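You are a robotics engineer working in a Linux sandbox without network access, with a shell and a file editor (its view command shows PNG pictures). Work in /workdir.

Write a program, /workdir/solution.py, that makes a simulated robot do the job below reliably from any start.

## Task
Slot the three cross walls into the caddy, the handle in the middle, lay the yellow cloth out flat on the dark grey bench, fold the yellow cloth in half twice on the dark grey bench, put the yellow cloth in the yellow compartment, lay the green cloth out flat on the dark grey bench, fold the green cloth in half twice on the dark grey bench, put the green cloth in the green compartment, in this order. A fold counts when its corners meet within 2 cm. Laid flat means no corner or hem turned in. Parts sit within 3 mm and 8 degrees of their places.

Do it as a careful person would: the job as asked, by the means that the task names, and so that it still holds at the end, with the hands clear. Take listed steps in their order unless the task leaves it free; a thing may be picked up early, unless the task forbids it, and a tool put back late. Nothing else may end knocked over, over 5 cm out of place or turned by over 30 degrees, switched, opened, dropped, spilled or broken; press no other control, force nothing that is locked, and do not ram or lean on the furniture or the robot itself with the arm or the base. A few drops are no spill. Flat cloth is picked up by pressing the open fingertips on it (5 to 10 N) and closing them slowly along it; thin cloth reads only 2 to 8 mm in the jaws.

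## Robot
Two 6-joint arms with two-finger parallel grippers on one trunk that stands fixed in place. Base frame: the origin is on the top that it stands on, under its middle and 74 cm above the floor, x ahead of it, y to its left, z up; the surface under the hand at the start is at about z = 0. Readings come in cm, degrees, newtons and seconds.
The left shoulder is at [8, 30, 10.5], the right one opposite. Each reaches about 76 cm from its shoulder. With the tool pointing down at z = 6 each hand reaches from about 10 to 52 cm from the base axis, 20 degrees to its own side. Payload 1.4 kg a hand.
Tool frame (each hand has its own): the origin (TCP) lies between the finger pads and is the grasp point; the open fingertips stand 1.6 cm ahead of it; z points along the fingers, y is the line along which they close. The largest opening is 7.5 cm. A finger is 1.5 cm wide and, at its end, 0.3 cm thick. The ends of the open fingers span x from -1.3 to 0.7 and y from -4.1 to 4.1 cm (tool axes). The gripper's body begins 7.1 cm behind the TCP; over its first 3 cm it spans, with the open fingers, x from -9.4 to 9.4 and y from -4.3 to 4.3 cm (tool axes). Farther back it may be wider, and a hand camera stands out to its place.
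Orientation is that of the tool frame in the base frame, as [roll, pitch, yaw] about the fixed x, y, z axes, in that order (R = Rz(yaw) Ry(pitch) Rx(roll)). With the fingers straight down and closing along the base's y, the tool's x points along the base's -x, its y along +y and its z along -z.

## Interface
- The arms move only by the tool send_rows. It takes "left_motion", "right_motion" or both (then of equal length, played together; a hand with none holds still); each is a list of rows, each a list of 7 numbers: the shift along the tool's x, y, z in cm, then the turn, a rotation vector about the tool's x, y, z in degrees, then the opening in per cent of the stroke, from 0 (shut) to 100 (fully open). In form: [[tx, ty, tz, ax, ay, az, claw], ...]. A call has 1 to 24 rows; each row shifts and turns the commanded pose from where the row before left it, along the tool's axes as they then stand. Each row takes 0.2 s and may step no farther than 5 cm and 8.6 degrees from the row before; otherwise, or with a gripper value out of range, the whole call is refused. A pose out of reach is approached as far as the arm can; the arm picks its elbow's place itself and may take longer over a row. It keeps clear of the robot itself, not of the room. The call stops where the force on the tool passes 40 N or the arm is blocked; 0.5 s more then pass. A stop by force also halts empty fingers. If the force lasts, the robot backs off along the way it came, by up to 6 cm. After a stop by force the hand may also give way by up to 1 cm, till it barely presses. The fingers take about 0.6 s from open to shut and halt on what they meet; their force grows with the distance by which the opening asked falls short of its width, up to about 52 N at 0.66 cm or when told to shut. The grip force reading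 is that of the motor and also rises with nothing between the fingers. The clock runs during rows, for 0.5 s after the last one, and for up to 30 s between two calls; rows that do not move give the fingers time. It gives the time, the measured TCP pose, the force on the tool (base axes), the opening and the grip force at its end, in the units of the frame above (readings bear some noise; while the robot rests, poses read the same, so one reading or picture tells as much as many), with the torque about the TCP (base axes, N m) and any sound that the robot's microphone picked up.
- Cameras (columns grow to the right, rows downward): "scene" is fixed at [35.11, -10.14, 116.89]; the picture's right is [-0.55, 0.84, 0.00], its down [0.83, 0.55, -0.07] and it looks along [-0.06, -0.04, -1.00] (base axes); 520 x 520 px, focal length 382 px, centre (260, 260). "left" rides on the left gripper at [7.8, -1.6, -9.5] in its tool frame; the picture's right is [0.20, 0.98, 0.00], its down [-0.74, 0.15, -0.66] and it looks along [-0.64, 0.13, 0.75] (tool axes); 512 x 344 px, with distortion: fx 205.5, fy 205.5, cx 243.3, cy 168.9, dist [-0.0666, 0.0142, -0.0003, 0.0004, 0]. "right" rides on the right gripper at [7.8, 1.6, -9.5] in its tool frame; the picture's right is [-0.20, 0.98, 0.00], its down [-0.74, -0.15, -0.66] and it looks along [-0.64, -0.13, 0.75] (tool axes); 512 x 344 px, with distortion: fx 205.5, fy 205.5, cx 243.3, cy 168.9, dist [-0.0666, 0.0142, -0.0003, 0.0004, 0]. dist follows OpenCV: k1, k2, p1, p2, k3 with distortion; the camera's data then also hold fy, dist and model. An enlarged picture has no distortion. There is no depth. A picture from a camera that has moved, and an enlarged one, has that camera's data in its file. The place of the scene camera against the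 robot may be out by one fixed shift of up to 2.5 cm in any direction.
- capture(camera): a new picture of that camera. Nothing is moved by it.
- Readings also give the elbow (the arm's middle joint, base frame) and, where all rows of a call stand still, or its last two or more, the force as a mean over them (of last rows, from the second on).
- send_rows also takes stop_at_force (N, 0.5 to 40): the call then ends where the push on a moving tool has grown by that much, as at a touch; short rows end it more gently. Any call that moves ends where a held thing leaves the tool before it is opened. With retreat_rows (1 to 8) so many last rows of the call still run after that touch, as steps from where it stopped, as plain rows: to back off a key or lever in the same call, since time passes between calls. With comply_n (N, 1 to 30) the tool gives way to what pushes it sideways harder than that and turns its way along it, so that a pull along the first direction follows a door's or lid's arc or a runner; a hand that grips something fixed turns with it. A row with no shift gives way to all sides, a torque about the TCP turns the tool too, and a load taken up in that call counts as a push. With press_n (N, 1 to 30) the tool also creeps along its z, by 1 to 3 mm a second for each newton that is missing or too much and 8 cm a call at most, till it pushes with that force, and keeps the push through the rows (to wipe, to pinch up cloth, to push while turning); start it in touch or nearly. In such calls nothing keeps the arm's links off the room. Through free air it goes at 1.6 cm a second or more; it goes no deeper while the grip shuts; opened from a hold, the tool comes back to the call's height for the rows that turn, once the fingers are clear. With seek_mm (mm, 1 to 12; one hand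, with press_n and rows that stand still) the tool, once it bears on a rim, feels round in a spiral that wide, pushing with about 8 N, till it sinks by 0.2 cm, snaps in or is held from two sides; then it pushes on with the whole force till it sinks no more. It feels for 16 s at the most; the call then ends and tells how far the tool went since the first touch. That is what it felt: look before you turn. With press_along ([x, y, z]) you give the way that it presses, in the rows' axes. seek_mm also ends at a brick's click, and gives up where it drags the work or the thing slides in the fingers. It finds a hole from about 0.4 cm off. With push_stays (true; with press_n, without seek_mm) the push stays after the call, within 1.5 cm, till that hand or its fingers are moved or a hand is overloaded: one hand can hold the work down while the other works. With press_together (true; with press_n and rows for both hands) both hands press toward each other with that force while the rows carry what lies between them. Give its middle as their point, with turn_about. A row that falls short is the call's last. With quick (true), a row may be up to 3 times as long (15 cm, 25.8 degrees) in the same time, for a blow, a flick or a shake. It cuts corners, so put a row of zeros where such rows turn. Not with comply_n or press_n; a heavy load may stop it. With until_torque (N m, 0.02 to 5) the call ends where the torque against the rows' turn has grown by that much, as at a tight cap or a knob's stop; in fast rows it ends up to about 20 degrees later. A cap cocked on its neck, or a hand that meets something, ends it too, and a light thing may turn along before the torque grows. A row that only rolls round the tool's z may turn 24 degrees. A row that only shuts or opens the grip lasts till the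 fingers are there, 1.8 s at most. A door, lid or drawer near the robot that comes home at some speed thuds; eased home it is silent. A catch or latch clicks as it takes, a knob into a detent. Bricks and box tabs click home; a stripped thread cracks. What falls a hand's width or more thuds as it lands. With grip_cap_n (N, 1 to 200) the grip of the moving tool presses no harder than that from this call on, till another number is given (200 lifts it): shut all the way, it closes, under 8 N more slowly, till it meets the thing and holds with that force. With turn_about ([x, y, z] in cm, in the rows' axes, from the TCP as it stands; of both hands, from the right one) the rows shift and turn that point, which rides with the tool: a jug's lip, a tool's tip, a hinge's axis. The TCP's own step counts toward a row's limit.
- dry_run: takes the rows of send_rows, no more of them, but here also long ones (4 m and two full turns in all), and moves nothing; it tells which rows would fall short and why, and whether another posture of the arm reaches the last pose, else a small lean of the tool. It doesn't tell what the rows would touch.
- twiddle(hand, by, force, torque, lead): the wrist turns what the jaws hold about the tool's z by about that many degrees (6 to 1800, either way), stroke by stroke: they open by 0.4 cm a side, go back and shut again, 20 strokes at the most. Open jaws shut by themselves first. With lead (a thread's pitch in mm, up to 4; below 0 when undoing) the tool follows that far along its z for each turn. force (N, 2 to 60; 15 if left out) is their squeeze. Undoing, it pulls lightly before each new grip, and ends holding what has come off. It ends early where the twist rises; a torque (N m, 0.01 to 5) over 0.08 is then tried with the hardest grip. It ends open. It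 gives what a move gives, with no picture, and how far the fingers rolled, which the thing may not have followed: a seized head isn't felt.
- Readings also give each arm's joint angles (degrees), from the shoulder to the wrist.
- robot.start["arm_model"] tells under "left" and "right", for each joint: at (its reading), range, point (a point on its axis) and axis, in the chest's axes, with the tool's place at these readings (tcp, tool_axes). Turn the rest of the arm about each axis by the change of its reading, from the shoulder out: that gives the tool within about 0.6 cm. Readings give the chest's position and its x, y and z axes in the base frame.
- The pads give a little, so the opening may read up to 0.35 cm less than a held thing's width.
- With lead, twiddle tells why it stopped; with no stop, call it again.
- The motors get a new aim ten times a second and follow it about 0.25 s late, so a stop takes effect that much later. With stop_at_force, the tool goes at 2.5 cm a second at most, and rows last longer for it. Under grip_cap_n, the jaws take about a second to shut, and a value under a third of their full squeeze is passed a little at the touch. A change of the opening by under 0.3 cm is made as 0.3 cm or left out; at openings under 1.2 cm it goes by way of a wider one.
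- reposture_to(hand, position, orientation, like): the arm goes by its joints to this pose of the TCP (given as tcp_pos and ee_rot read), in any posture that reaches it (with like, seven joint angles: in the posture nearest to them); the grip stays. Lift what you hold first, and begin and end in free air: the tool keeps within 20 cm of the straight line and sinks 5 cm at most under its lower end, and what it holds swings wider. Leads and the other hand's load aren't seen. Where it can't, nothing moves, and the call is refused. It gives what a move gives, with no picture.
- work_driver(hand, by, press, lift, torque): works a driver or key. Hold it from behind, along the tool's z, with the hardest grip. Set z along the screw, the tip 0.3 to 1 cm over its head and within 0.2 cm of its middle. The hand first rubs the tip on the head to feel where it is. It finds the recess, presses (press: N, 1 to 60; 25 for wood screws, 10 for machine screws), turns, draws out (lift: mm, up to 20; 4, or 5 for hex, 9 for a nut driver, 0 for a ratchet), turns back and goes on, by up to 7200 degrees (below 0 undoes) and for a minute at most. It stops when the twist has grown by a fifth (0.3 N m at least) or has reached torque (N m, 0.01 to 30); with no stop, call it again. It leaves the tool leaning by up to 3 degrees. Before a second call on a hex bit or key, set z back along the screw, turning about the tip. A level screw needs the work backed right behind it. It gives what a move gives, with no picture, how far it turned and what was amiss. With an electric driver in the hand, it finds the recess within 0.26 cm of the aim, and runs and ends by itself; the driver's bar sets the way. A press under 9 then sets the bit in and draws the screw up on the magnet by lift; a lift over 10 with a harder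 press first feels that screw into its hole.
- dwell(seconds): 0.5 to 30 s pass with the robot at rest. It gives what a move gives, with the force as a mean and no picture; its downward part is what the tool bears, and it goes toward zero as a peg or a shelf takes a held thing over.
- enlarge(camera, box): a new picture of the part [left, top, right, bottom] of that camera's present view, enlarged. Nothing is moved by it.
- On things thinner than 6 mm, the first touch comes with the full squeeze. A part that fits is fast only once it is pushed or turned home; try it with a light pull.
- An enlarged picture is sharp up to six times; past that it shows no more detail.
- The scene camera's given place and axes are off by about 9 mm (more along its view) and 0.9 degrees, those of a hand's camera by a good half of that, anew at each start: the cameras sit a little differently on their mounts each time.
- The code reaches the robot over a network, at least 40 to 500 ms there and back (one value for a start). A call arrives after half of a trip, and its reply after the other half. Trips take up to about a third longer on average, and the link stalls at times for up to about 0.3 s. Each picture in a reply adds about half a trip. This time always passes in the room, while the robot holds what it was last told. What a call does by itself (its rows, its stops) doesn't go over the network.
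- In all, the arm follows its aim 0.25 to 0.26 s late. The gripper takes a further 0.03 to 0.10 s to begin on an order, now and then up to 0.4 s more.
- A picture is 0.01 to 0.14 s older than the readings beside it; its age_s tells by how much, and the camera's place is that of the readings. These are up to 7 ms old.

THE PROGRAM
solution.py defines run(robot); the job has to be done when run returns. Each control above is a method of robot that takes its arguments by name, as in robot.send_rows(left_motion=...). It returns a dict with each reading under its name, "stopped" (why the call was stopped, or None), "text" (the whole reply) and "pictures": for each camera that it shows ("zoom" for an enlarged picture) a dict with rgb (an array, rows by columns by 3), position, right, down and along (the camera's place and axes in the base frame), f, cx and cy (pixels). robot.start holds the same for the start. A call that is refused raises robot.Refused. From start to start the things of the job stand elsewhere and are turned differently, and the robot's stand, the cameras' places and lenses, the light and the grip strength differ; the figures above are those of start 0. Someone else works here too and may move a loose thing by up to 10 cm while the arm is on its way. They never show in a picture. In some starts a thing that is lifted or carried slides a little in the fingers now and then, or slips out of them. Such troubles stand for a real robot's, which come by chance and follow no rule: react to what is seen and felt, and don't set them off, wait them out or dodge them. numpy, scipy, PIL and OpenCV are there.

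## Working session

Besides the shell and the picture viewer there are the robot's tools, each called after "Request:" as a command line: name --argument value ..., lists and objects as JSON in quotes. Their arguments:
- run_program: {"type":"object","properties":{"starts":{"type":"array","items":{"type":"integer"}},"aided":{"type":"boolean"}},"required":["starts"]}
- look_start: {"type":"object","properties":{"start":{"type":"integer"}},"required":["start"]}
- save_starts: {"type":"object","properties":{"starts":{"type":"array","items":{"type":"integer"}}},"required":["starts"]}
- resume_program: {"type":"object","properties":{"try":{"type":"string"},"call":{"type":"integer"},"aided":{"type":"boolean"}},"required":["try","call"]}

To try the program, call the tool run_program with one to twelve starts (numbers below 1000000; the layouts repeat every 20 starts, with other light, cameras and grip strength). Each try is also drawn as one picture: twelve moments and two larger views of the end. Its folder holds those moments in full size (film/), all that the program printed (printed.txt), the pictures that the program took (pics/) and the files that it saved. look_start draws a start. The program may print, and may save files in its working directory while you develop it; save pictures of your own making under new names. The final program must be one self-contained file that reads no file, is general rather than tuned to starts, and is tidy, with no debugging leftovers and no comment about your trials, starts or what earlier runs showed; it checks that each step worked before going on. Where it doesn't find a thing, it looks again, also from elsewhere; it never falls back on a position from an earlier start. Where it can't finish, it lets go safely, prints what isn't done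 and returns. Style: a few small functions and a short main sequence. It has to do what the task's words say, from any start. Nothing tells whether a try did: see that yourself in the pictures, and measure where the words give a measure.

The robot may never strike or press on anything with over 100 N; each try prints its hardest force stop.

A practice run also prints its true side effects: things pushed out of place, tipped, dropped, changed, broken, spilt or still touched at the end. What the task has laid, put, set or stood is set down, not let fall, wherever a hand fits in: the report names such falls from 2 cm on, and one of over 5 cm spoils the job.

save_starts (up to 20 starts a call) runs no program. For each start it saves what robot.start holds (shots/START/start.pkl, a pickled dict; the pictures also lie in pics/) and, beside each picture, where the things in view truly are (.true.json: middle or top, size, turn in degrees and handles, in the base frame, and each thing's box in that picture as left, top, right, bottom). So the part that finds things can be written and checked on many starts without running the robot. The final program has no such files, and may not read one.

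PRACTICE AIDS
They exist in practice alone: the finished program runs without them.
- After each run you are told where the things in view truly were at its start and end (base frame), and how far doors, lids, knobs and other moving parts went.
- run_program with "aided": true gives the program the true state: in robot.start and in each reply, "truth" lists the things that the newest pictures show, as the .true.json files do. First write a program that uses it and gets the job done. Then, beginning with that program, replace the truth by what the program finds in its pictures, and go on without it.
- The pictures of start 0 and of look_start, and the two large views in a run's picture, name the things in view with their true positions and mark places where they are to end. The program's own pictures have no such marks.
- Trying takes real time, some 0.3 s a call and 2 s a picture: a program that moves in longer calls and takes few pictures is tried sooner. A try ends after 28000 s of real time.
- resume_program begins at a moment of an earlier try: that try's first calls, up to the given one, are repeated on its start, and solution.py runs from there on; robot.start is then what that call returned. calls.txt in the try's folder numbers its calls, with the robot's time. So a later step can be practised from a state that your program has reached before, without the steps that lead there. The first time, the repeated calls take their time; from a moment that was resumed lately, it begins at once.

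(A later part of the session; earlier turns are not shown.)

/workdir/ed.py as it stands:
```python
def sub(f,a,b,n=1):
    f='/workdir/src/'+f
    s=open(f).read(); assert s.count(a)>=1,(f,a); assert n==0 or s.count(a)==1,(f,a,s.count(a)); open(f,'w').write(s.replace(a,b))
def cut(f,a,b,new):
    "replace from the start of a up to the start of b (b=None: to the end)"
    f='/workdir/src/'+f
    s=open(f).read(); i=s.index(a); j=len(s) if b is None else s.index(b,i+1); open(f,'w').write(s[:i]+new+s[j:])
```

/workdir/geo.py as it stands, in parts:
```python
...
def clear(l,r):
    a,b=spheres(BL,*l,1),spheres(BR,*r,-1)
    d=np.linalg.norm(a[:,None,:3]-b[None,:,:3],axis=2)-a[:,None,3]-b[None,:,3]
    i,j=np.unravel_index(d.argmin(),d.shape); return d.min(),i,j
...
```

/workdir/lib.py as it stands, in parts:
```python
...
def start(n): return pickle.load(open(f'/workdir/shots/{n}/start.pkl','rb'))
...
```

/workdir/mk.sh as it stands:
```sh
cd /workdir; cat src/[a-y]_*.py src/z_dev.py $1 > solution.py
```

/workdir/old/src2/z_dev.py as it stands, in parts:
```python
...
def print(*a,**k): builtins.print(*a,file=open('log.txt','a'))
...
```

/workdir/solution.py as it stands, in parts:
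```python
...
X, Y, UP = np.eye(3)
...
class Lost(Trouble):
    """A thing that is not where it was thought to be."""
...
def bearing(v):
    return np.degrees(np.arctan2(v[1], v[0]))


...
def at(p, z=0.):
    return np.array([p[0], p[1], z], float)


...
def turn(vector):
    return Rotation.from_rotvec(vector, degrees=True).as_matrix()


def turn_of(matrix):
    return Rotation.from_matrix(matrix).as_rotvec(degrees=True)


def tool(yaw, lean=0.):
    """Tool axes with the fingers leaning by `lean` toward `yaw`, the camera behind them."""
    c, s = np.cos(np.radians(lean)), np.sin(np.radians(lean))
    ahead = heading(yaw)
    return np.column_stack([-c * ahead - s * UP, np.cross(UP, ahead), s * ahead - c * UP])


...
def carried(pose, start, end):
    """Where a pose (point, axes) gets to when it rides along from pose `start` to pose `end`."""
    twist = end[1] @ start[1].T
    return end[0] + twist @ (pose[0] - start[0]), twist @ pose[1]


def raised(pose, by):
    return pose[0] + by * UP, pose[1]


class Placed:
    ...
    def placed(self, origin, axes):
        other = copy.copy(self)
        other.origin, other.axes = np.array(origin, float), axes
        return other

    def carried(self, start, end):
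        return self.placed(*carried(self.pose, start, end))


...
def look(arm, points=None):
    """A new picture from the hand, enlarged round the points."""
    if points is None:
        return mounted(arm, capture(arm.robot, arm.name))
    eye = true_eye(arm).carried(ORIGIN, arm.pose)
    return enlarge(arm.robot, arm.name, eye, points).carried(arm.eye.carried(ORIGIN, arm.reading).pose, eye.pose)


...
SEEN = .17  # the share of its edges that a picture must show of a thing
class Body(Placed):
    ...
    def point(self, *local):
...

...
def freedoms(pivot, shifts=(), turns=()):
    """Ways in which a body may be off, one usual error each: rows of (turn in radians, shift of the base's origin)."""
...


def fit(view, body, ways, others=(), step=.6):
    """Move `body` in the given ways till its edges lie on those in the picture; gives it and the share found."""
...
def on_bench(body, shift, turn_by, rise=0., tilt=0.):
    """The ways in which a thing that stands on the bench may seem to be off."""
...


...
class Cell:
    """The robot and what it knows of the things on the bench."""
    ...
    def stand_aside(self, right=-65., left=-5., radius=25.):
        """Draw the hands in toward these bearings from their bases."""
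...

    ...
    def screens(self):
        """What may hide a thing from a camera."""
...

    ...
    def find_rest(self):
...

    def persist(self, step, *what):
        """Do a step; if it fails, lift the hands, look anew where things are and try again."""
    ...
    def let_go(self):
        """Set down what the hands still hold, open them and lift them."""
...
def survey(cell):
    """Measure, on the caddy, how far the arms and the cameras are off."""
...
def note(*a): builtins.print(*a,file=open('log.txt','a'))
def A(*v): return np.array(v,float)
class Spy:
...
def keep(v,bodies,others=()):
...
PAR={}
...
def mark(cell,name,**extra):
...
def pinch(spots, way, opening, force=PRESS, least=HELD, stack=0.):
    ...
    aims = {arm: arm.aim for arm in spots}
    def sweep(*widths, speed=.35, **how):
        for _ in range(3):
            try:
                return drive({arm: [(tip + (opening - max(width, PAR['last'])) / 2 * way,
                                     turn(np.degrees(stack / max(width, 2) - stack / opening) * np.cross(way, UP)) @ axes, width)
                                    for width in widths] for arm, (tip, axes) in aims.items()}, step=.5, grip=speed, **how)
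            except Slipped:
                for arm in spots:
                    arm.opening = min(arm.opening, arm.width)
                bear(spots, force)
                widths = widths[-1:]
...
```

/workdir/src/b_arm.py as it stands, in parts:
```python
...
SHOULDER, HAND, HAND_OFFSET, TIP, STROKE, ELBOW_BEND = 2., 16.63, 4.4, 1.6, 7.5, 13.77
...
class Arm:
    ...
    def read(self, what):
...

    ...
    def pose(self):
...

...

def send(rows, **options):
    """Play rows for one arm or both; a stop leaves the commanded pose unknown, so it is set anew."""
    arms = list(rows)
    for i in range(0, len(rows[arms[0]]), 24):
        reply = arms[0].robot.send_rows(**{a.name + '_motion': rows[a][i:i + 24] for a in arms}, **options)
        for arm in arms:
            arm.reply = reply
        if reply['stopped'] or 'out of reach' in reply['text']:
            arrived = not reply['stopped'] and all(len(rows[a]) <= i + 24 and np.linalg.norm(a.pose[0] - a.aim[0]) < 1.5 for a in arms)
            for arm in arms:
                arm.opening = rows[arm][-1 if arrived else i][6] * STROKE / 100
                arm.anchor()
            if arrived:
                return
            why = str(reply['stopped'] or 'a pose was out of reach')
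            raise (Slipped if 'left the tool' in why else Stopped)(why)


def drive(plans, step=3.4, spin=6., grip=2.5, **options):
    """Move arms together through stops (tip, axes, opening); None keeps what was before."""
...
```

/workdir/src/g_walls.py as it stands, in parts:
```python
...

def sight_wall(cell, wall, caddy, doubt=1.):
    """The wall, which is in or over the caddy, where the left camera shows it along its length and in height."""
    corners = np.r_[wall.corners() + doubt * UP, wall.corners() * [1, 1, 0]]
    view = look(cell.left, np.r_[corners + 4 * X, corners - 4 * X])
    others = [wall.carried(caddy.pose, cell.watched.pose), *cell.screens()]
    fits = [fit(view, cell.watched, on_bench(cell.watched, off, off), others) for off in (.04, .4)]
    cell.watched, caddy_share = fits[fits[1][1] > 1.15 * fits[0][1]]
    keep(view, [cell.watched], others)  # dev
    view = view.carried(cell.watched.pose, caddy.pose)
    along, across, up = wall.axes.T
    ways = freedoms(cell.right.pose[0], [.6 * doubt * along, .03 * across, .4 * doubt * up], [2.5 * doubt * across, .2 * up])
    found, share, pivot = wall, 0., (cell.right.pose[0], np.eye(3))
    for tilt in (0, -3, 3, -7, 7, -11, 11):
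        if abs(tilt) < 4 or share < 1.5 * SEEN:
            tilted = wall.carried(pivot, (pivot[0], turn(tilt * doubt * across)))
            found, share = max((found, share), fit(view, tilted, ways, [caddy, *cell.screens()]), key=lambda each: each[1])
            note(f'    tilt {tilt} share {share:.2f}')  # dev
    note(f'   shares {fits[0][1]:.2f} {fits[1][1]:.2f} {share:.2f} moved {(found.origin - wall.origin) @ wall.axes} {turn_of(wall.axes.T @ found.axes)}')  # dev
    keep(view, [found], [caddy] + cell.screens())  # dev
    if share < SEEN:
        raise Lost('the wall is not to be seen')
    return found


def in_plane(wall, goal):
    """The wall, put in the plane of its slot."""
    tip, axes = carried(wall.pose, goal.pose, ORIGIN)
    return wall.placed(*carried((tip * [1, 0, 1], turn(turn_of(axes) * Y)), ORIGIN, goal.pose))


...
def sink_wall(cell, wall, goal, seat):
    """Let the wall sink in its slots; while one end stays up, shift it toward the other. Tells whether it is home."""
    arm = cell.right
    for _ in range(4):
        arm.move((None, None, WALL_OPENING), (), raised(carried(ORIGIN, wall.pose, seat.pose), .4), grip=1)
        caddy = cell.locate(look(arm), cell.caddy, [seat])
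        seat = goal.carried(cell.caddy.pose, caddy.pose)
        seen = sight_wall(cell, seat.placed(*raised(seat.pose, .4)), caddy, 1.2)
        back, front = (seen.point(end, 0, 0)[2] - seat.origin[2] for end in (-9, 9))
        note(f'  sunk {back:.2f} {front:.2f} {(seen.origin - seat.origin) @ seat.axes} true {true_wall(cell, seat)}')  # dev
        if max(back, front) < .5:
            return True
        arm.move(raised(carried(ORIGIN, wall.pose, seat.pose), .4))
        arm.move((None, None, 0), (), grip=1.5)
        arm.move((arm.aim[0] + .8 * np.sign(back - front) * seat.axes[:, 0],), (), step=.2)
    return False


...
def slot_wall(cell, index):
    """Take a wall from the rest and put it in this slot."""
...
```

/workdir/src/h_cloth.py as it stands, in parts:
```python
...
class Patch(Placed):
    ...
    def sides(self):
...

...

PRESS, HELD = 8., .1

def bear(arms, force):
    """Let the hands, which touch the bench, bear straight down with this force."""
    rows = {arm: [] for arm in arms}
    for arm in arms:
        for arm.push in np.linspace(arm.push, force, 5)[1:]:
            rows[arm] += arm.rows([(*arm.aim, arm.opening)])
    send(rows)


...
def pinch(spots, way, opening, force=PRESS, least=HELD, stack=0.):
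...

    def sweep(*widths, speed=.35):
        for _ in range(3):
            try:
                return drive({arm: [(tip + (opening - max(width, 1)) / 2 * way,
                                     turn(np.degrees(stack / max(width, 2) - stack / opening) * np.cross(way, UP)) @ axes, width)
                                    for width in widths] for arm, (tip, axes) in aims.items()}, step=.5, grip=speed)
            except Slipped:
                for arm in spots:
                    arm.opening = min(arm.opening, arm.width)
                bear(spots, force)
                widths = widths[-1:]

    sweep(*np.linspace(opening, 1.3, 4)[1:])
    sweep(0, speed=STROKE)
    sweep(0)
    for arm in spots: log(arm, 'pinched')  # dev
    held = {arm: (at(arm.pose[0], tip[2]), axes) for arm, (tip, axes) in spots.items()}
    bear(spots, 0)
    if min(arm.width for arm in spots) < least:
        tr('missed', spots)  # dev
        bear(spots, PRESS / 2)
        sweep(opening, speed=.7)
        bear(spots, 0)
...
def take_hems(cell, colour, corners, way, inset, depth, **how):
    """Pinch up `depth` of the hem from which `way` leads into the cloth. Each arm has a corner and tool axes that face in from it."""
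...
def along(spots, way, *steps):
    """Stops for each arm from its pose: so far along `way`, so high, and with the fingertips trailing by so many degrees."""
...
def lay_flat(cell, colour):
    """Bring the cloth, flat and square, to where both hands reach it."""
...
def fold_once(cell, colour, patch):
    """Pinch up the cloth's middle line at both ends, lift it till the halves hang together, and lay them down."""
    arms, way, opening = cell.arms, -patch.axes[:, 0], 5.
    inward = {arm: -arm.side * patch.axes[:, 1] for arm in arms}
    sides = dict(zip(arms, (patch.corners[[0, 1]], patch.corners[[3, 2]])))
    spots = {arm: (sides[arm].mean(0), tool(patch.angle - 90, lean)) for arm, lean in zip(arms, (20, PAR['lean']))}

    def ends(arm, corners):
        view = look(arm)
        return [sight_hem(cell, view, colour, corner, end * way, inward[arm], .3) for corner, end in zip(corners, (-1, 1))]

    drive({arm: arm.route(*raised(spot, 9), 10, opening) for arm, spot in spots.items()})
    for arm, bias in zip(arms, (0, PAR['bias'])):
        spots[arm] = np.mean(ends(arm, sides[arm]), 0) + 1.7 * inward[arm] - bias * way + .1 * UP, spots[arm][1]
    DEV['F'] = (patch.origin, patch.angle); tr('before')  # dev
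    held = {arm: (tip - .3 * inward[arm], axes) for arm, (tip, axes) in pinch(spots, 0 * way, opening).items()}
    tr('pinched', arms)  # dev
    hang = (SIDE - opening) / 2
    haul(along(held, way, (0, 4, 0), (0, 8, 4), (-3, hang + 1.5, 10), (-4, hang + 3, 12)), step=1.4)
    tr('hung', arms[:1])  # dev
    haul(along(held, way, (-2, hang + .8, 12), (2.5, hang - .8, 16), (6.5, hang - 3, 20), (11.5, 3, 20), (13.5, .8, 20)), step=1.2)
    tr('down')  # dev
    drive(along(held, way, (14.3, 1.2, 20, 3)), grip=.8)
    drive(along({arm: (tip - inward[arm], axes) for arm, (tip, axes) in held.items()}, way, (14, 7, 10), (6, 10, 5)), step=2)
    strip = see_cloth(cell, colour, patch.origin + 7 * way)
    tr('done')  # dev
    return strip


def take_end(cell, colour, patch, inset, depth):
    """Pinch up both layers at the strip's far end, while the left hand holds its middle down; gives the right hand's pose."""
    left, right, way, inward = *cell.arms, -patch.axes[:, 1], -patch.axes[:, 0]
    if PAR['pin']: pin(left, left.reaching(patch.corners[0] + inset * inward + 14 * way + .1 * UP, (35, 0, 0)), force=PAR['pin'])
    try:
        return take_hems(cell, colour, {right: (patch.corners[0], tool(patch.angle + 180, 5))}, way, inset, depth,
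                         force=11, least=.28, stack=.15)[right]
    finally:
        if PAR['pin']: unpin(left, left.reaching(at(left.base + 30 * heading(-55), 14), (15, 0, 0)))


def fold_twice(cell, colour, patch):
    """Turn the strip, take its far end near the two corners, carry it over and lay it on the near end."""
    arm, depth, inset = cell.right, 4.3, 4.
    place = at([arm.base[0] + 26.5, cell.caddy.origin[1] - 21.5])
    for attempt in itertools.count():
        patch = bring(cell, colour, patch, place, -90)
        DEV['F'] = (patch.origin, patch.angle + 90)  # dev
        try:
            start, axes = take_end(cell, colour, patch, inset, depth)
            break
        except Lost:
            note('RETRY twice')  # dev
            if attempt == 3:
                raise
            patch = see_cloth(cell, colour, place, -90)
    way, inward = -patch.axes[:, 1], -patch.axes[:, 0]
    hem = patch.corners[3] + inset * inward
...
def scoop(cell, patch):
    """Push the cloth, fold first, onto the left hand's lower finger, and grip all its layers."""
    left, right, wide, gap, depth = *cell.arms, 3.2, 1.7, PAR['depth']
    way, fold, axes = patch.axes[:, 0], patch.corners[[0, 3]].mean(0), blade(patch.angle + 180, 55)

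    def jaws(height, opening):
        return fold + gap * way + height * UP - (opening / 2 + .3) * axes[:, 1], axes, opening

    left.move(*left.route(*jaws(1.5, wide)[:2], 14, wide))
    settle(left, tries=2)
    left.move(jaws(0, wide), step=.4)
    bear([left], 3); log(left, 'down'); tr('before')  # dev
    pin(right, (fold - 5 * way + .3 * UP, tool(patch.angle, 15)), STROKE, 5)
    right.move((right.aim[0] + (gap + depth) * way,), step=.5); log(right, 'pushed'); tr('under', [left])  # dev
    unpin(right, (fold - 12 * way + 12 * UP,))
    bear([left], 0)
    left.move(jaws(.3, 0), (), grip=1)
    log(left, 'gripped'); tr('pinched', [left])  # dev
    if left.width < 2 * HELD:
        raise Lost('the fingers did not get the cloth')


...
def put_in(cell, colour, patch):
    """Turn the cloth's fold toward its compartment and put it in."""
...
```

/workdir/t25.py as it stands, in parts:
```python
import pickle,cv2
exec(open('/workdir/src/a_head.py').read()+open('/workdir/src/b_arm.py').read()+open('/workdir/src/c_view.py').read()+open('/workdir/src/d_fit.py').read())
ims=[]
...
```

View /workdir/v/m.png

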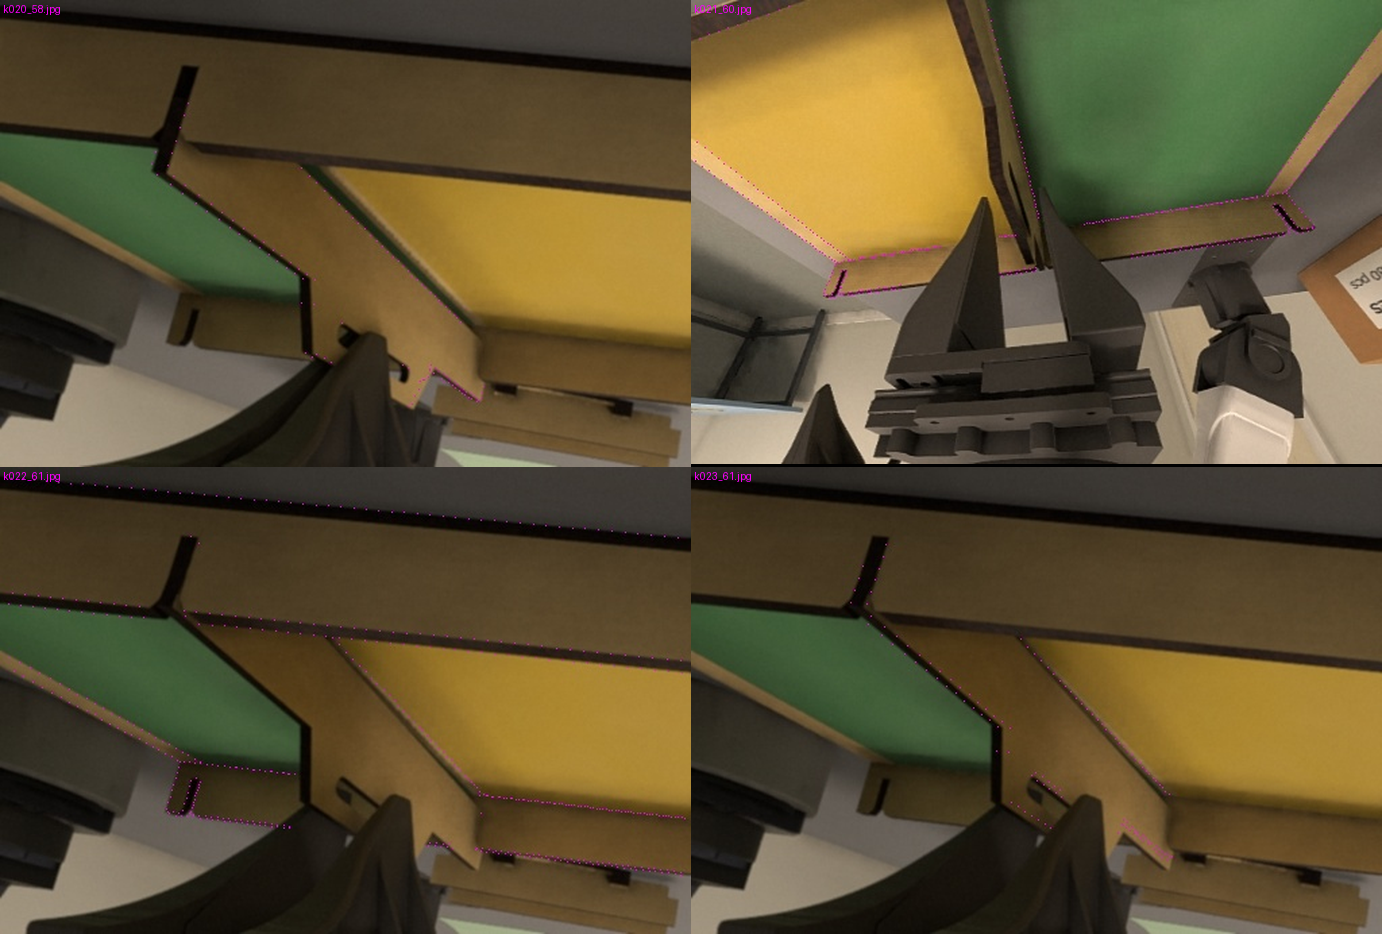

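```bash
cd /workdir; mkdir -p old/src14; cp src/* old/src14/; PYTHONPATH=. python3 - <<'E'
from ed import *
# walls: explicit guesses
cut('g_walls.py','def sight_wall(','def in_plane(','''def tilted(wall, pivot, angle):
    return wall.carried((pivot, np.eye(3)), (pivot, turn(angle * wall.axes[:, 1])))


def sight_wall(cell, wall, caddy, doubt=1., guesses=None):
    """The wall, which is in or over the caddy, where the left camera shows it along its length and in height."""
    corners = np.r_[wall.corners() + max(doubt, 1) * UP, wall.corners() * [1, 1, 0]]
    view = look(cell.left, np.r_[corners + 4 * X, corners - 4 * X])
    others = [wall.carried(caddy.pose, cell.watched.pose), *cell.screens()]
    fits = [fit(view, cell.watched, on_bench(cell.watched, off, off), others) for off in (.04, .4)]
    cell.watched = fits[fits[1][1] > 1.15 * fits[0][1]][0]
    keep(view, [cell.watched], others)  # dev
    view, pivot, (along, across, up) = view.carried(cell.watched.pose, caddy.pose), cell.right.pose[0], wall.axes.T
    ways = freedoms(pivot, [.6 * doubt * along, .03 * across, .4 * doubt * up], [2.5 * doubt * across, .2 * up])
    found, share = wall, 0.
    for i, guess in enumerate(guesses or [tilted(wall, pivot, angle * doubt) for angle in (0, -3, 3, -7, 7, -11, 11)]):
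        if guesses or i < 3 or share < 1.5 * SEEN:
            found, share = max((found, share), (new := fit(view, guess, ways, [caddy, *cell.screens()])), key=lambda each: each[1])
            note(f'    guess {i} share {new[1]:.2f} ends {A(*[new[0].point(e, 0, 0)[2] - wall.origin[2] for e in (-9, 9)])}')  # dev
    note(f'   shares {fits[0][1]:.2f} {fits[1][1]:.2f} {share:.2f} moved {(found.origin - wall.origin) @ wall.axes} {turn_of(wall.axes.T @ found.axes)}')  # dev
    keep(view, [found], [caddy] + cell.screens())  # dev
    if share < SEEN:
        raise Lost('the wall is not to be seen')
    return found


''')
sub('g_walls.py',"seen = sight_wall(cell, seat.placed(*raised(seat.pose, .4)), caddy, 1.2)","""perched = [tilted(seat.placed(seat.point(-.3 * end, 0, 0), seat.axes), seat.point(9 * end, 0, 0), 3.1 * end) for end in (-1, 1)]
        seen = sight_wall(cell, seat, caddy, .45, [seat, *perched, seat.placed(*raised(seat.pose, 1))])""")
# gentle closing
sub('h_cloth.py',"def sweep(*widths, speed=.35):","def sweep(*widths, speed=.35, **how):")
sub('h_cloth.py',"step=.5, grip=speed)","step=.5, grip=speed, **how)")
sub('h_cloth.py',"    sweep(0, speed=STROKE)\n","    sweep(0, speed=STROKE, grip_cap_n=GENTLE)\n")
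sub('h_cloth.py',"PRESS, HELD = 8., .1","PRESS, HELD, GENTLE = 8., .1, 3")
sub('b_arm.py',"def send(rows, **options):","def send(rows, grip_cap_n=200, **options):")
sub('b_arm.py',"for a in arms}, **options)","for a in arms}, grip_cap_n=grip_cap_n, **options)")
cut('h_cloth.py','def take_end(','def fold_twice(','')
sub('h_cloth.py',"start, axes = take_end(cell, colour, patch, inset, depth)","""start, axes = take_hems(cell, colour, {arm: (patch.corners[0], tool(patch.angle + 180, 5))}, -patch.axes[:, 1],
                                    inset, depth, force=11, least=.28, stack=.15)[arm]""")
sub('h_cloth.py',"(20, PAR['lean'])","(20, 8)")
sub('h_cloth.py',"""    for arm, bias in zip(arms, (0, PAR['bias'])):
        spots[arm] = np.mean(ends(arm, sides[arm]), 0) + 1.7 * inward[arm] - bias * way + .1 * UP, spots[arm][1]""","""    for arm in arms:
        spots[arm] = np.mean(ends(arm, sides[arm]), 0) + 1.7 * inward[arm] + .1 * UP, spots[arm][1]""")
sub('h_cloth.py',"drive(along(held, way, (14.3, 1.2, 20, 3)), grip=.8)","drive(along(held, way, (13.5 + PAR['shift'], PAR['z'], 20, PAR['open'])), grip=.8)")
sub('h_cloth.py',"way, (14, 7, 10), (6, 10, 5)), step=2)","way, (13.2 + PAR['shift'], 7, 10), (6, 10, 5)), step=2)")
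sub('h_cloth.py',"3.2, 1.7, PAR['depth']","3.2, 1.7, 2.1")
E
cat > e40.py <<'E'


def run(robot):
    cell=DEV['cell']=Cell(Spy(robot))
    rng=np.random.default_rng(int(robot.start['pictures']['scene']['rgb'].astype(int).sum()))
    pick=lambda *v: v[rng.integers(len(v))]
    def stage(name,**par): DEV['stage']=name; PAR.clear(); PAR.update(par); note('PAR',name,par)
    try:
        survey(cell); cell.find_rest(); home=cell.rest.pose
        for index in (0,1,-1): slot_wall(cell,index)
        cell.persist(move_rest,A(-10,-40.7,0))
        for colour in ('yellow','green'):
            DEV['colour']=colour; mark(cell,colour)
            try:
                stage('flat'); p=lay_flat(cell,colour); mark(cell,colour+'flat',p=p)
                stage('once',**pick(dict(shift=.8,open=3,z=1.2),dict(shift=1.8,open=3,z=1.2),dict(shift=1.2,open=1.6,z=1.2),dict(shift=2.6,open=3,z=1.2))); p=fold_once(cell,colour,p); mark(cell,colour+'once',p=p)
                stage('twice'); p=fold_twice(cell,colour,p); mark(cell,colour+'twice',p=p)
                stage('in'); put_in(cell,colour,p); mark(cell,colour+'in')
            except Trouble as e:
                note('TROUBLE',e,traceback.format_exc()); cell.let_go(); return
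        cell.persist(move_rest,at(home[0]),[bearing(home[1][:,0])]); cell.stand_aside(); mark(cell,'end')
    except Exception: note(traceback.format_exc())
E
bash mk.sh e40.py; cat mockc.py | head -70; python3 -c "
import re;s=open('/workdir/solution.py').read();compile(s,'s','exec');print(len(s))"
```

```text
# whole pipeline offline, with a made-up cloth
import sys,pickle,os,numpy as np
from mock import Mock
def go(n,show):
    g={}; exec(open('/workdir/solution.py').read(),g); os.chdir('/workdir'); m=Mock(n)
    os.makedirs('/tmp/mock',exist_ok=True); os.chdir('/tmp/mock'); os.system('rm -f *')
    fit0=g['fit']
    g['fit']=lambda v,b,w,o=(),**k: fit0(v,b,w,o,**k) if v.size[0]==v.size[1] else (b,.5)
    g['Arm'].width=property(lambda a: float(a.read('gripper_width')) if a.read('gripper_width')>.25 else type('W',(float,),{'__lt__':lambda s,o:o>.3,'__gt__':lambda s,o:True})(.4))
    g['solve_errors']=lambda arms,s,c:(c,[1]*6)
    S={}
    def see(cell,colour,expected,toward=0.):
        cell.stand_aside(); st=g['DEV']['stage']; k=S[colour,st]=S.get((colour,st),0)+1; g['DEV']['view']=None
        s={'flat':(28.4,28.4),'once':(14.2,28.4),'twice':(14,28) if k==1 else (14,14.1),'in':(14,14)}[st]; ang=toward-ANG
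        if st=='flat' and k>1: expected=np.array([32.5,-25.1,0])
        if st=='flat' and k==1: ang=30
        if st=='flat' and k==2: s=(SP,SP); expected=np.array([43-SP/2,-23.5,0])
        G=g['ground_grid']((-s[0]/2-1,-s[1]/2-1),(s[0]/2+1,s[1]/2+1),.2); mask=(abs(G[...,0])<s[0]/2)&(abs(G[...,1])<s[1]/2)
        return g['Patch'](G@g['turn']([0,0,-ang])+expected,mask,toward)
    g['see_cloth']=see; g['sight_hem']=lambda cell,v,c,corner,o,i,s,d=0:corner+i*s; g['tr']=g['keep_patch']=g['cloth_patch']=lambda *a:None
    if SKIP: g['slot_wall']=lambda cell,i:(cell.slotted.append(i),cell.waiting.pop(),setattr(cell,'rest',g['rest_with'](cell.waiting).placed(*cell.rest.pose)))
    g['run'](m); L=[l for l in open('log.txt') if l.startswith(('##','== move','Trou','  File','RETRY',' spread','   span','   STOP','   TEXT')) or 'Error' in l or 'Trouble' in l]; print(n,''.join(L)[-show:])
ANG=float(os.environ.get('ANG',0)); SKIP=int(os.environ.get('SKIP',1)); SP=float(os.environ.get('SP',20))
for n in sys.argv[2:]: go(int(n),int(sys.argv[1]))
85824
```

```bash
cd /workdir; SKIP=0 timeout 280 python3 mockc.py 500 0 2>&1 | tail -20; timeout 250 python3 mockc.py 500 2 2>&1 | tail -12
```

```text
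0  325 t=529.0
 spread [ 43.  -13.5   0. ] [ 43.  -33.3   0. ] angle 0
   span 19.7 taut 20.4 w [0.4, 0.4]
   span 21.2 taut 21.8 w [0.4, 0.4]
   span 22.7 taut 23.2 w [0.4, 0.4]
   span 24.2 taut 24.7 w [0.4, 0.4]
   span 25.7 taut 26.2 w [0.4, 0.4]
## greenflat call 373 t=616.4
## greenonce call 396 t=658.6
## greentwice call 454 t=762.8
## greenin call 498 t=853.8
== move rest [ -5.52 -43.07   0.75] [ -0.     0.   -10.26] -> [ 22.3  -14.16   0.75] [ -0.     0.   -30.38]
## end call 512 t=888.2

   span 19.7 taut 20.4 w [0.4, 0.4]
   span 21.2 taut 21.8 w [0.4, 0.4]
   span 22.7 taut 23.2 w [0.4, 0.4]
   span 24.2 taut 24.7 w [0.4, 0.4]
   span 25.7 taut 26.2 w [0.4, 0.4]
## greenflat call 247 t=457.4
## greenonce call 270 t=500.0
## greentwice call 328 t=604.2
## greenin call 372 t=695.4
== move rest [ -5.38 -40.27   0.75] [ -0.     0.   -47.02] -> [ 27.2  -21.75   0.75] [ -0.     0.   -45.99]
## end call 385 t=725.8
```

```bash
cd /workdir && ls && ls src && wc -l src/*.py && cat mk.sh && cat e40.py && ls runs | tail -5
```

```text
__pycache__
an.py
an10.py
an11.py
an12.py
an13.py
an14.py
an15.py
an2.py
an3.py
an4.py
an5.py
an6.py
an7.py
an8.py
an9.py
calfit.pkl
dev.py
e1.py
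e10.py
e11.py
e12.py
e13.py
e14.py
e15.py
e16.py
e17.py
e18.py
e19.py
e2.py
e20.py
e21.py
e22.py
e23.py
e24.py
e25.py
e26.py
e27.py
e28.py
e29.py
e3.py
e30.py
e31.py
e32.py
e33.py
e34.py
e35.py
e36.py
e37.py
e38.py
e39.py
e4.py
e40.py
e5.py
e6.py
e7.py
e8.py
e9.py
ed.py
geo.py
kin.py
last.sh
lg.sh
lib.py
lib0.py
mk.sh
mock.py
mockc.py
mockr.py
mont.py
old
pics
pics.py
runs
sh.sh
shots
solution.py
src
start0
t1.py
t10.py
t11.py
t12.py
t13.py
t14.py
t15.py
t16.py
t17.py
t18.py
t19.py
t2.py
t20.py
t21.py
t22.py
t23.py
t24.py
t25.py
t26.py
t27.py
t28.py
t29.py
t3.py
t4.py
t5.py
t6.py
t7.py
t8.py
t9.py
v
x_lib.py
x_ridge.py
a_head.py
b_arm.py
c_view.py
d_fit.py
e_calibrate.py
f_cell.py
g_walls.py
h_cloth.py
z_dev.py
   98 src/a_head.py
  216 src/b_arm.py
   99 src/c_view.py
  231 src/d_fit.py
   67 src/e_calibrate.py
  105 src/f_cell.py
  252 src/g_walls.py
  490 src/h_cloth.py
  110 src/z_dev.py
 1668 total
cd /workdir; cat src/[a-y]_*.py src/z_dev.py $1 > solution.py


def run(robot):
    cell=DEV['cell']=Cell(Spy(robot))
    rng=np.random.default_rng(int(robot.start['pictures']['scene']['rgb'].astype(int).sum()))
    pick=lambda *v: v[rng.integers(len(v))]
    def stage(name,**par): DEV['stage']=name; PAR.clear(); PAR.update(par); note('PAR',name,par)
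    try:
        survey(cell); cell.find_rest(); home=cell.rest.pose
        for index in (0,1,-1): slot_wall(cell,index)
        cell.persist(move_rest,A(-10,-40.7,0))
        for colour in ('yellow','green'):
            DEV['colour']=colour; mark(cell,colour)
            try:
                stage('flat'); p=lay_flat(cell,colour); mark(cell,colour+'flat',p=p)
                stage('once',**pick(dict(shift=.8,open=3,z=1.2),dict(shift=1.8,open=3,z=1.2),dict(shift=1.2,open=1.6,z=1.2),dict(shift=2.6,open=3,z=1.2))); p=fold_once(cell,colour,p); mark(cell,colour+'once',p=p)
                stage('twice'); p=fold_twice(cell,colour,p); mark(cell,colour+'twice',p=p)
                stage('in'); put_in(cell,colour,p); mark(cell,colour+'in')
            except Trouble as e:
                note('TROUBLE',e,traceback.format_exc()); cell.let_go(); return
        cell.persist(move_rest,at(home[0]),[bearing(home[1][:,0])]); cell.stand_aside(); mark(cell,'end')
    except Exception: note(traceback.format_exc())
075_start130
075_start131
076_start85
077_start85
078_start85
```

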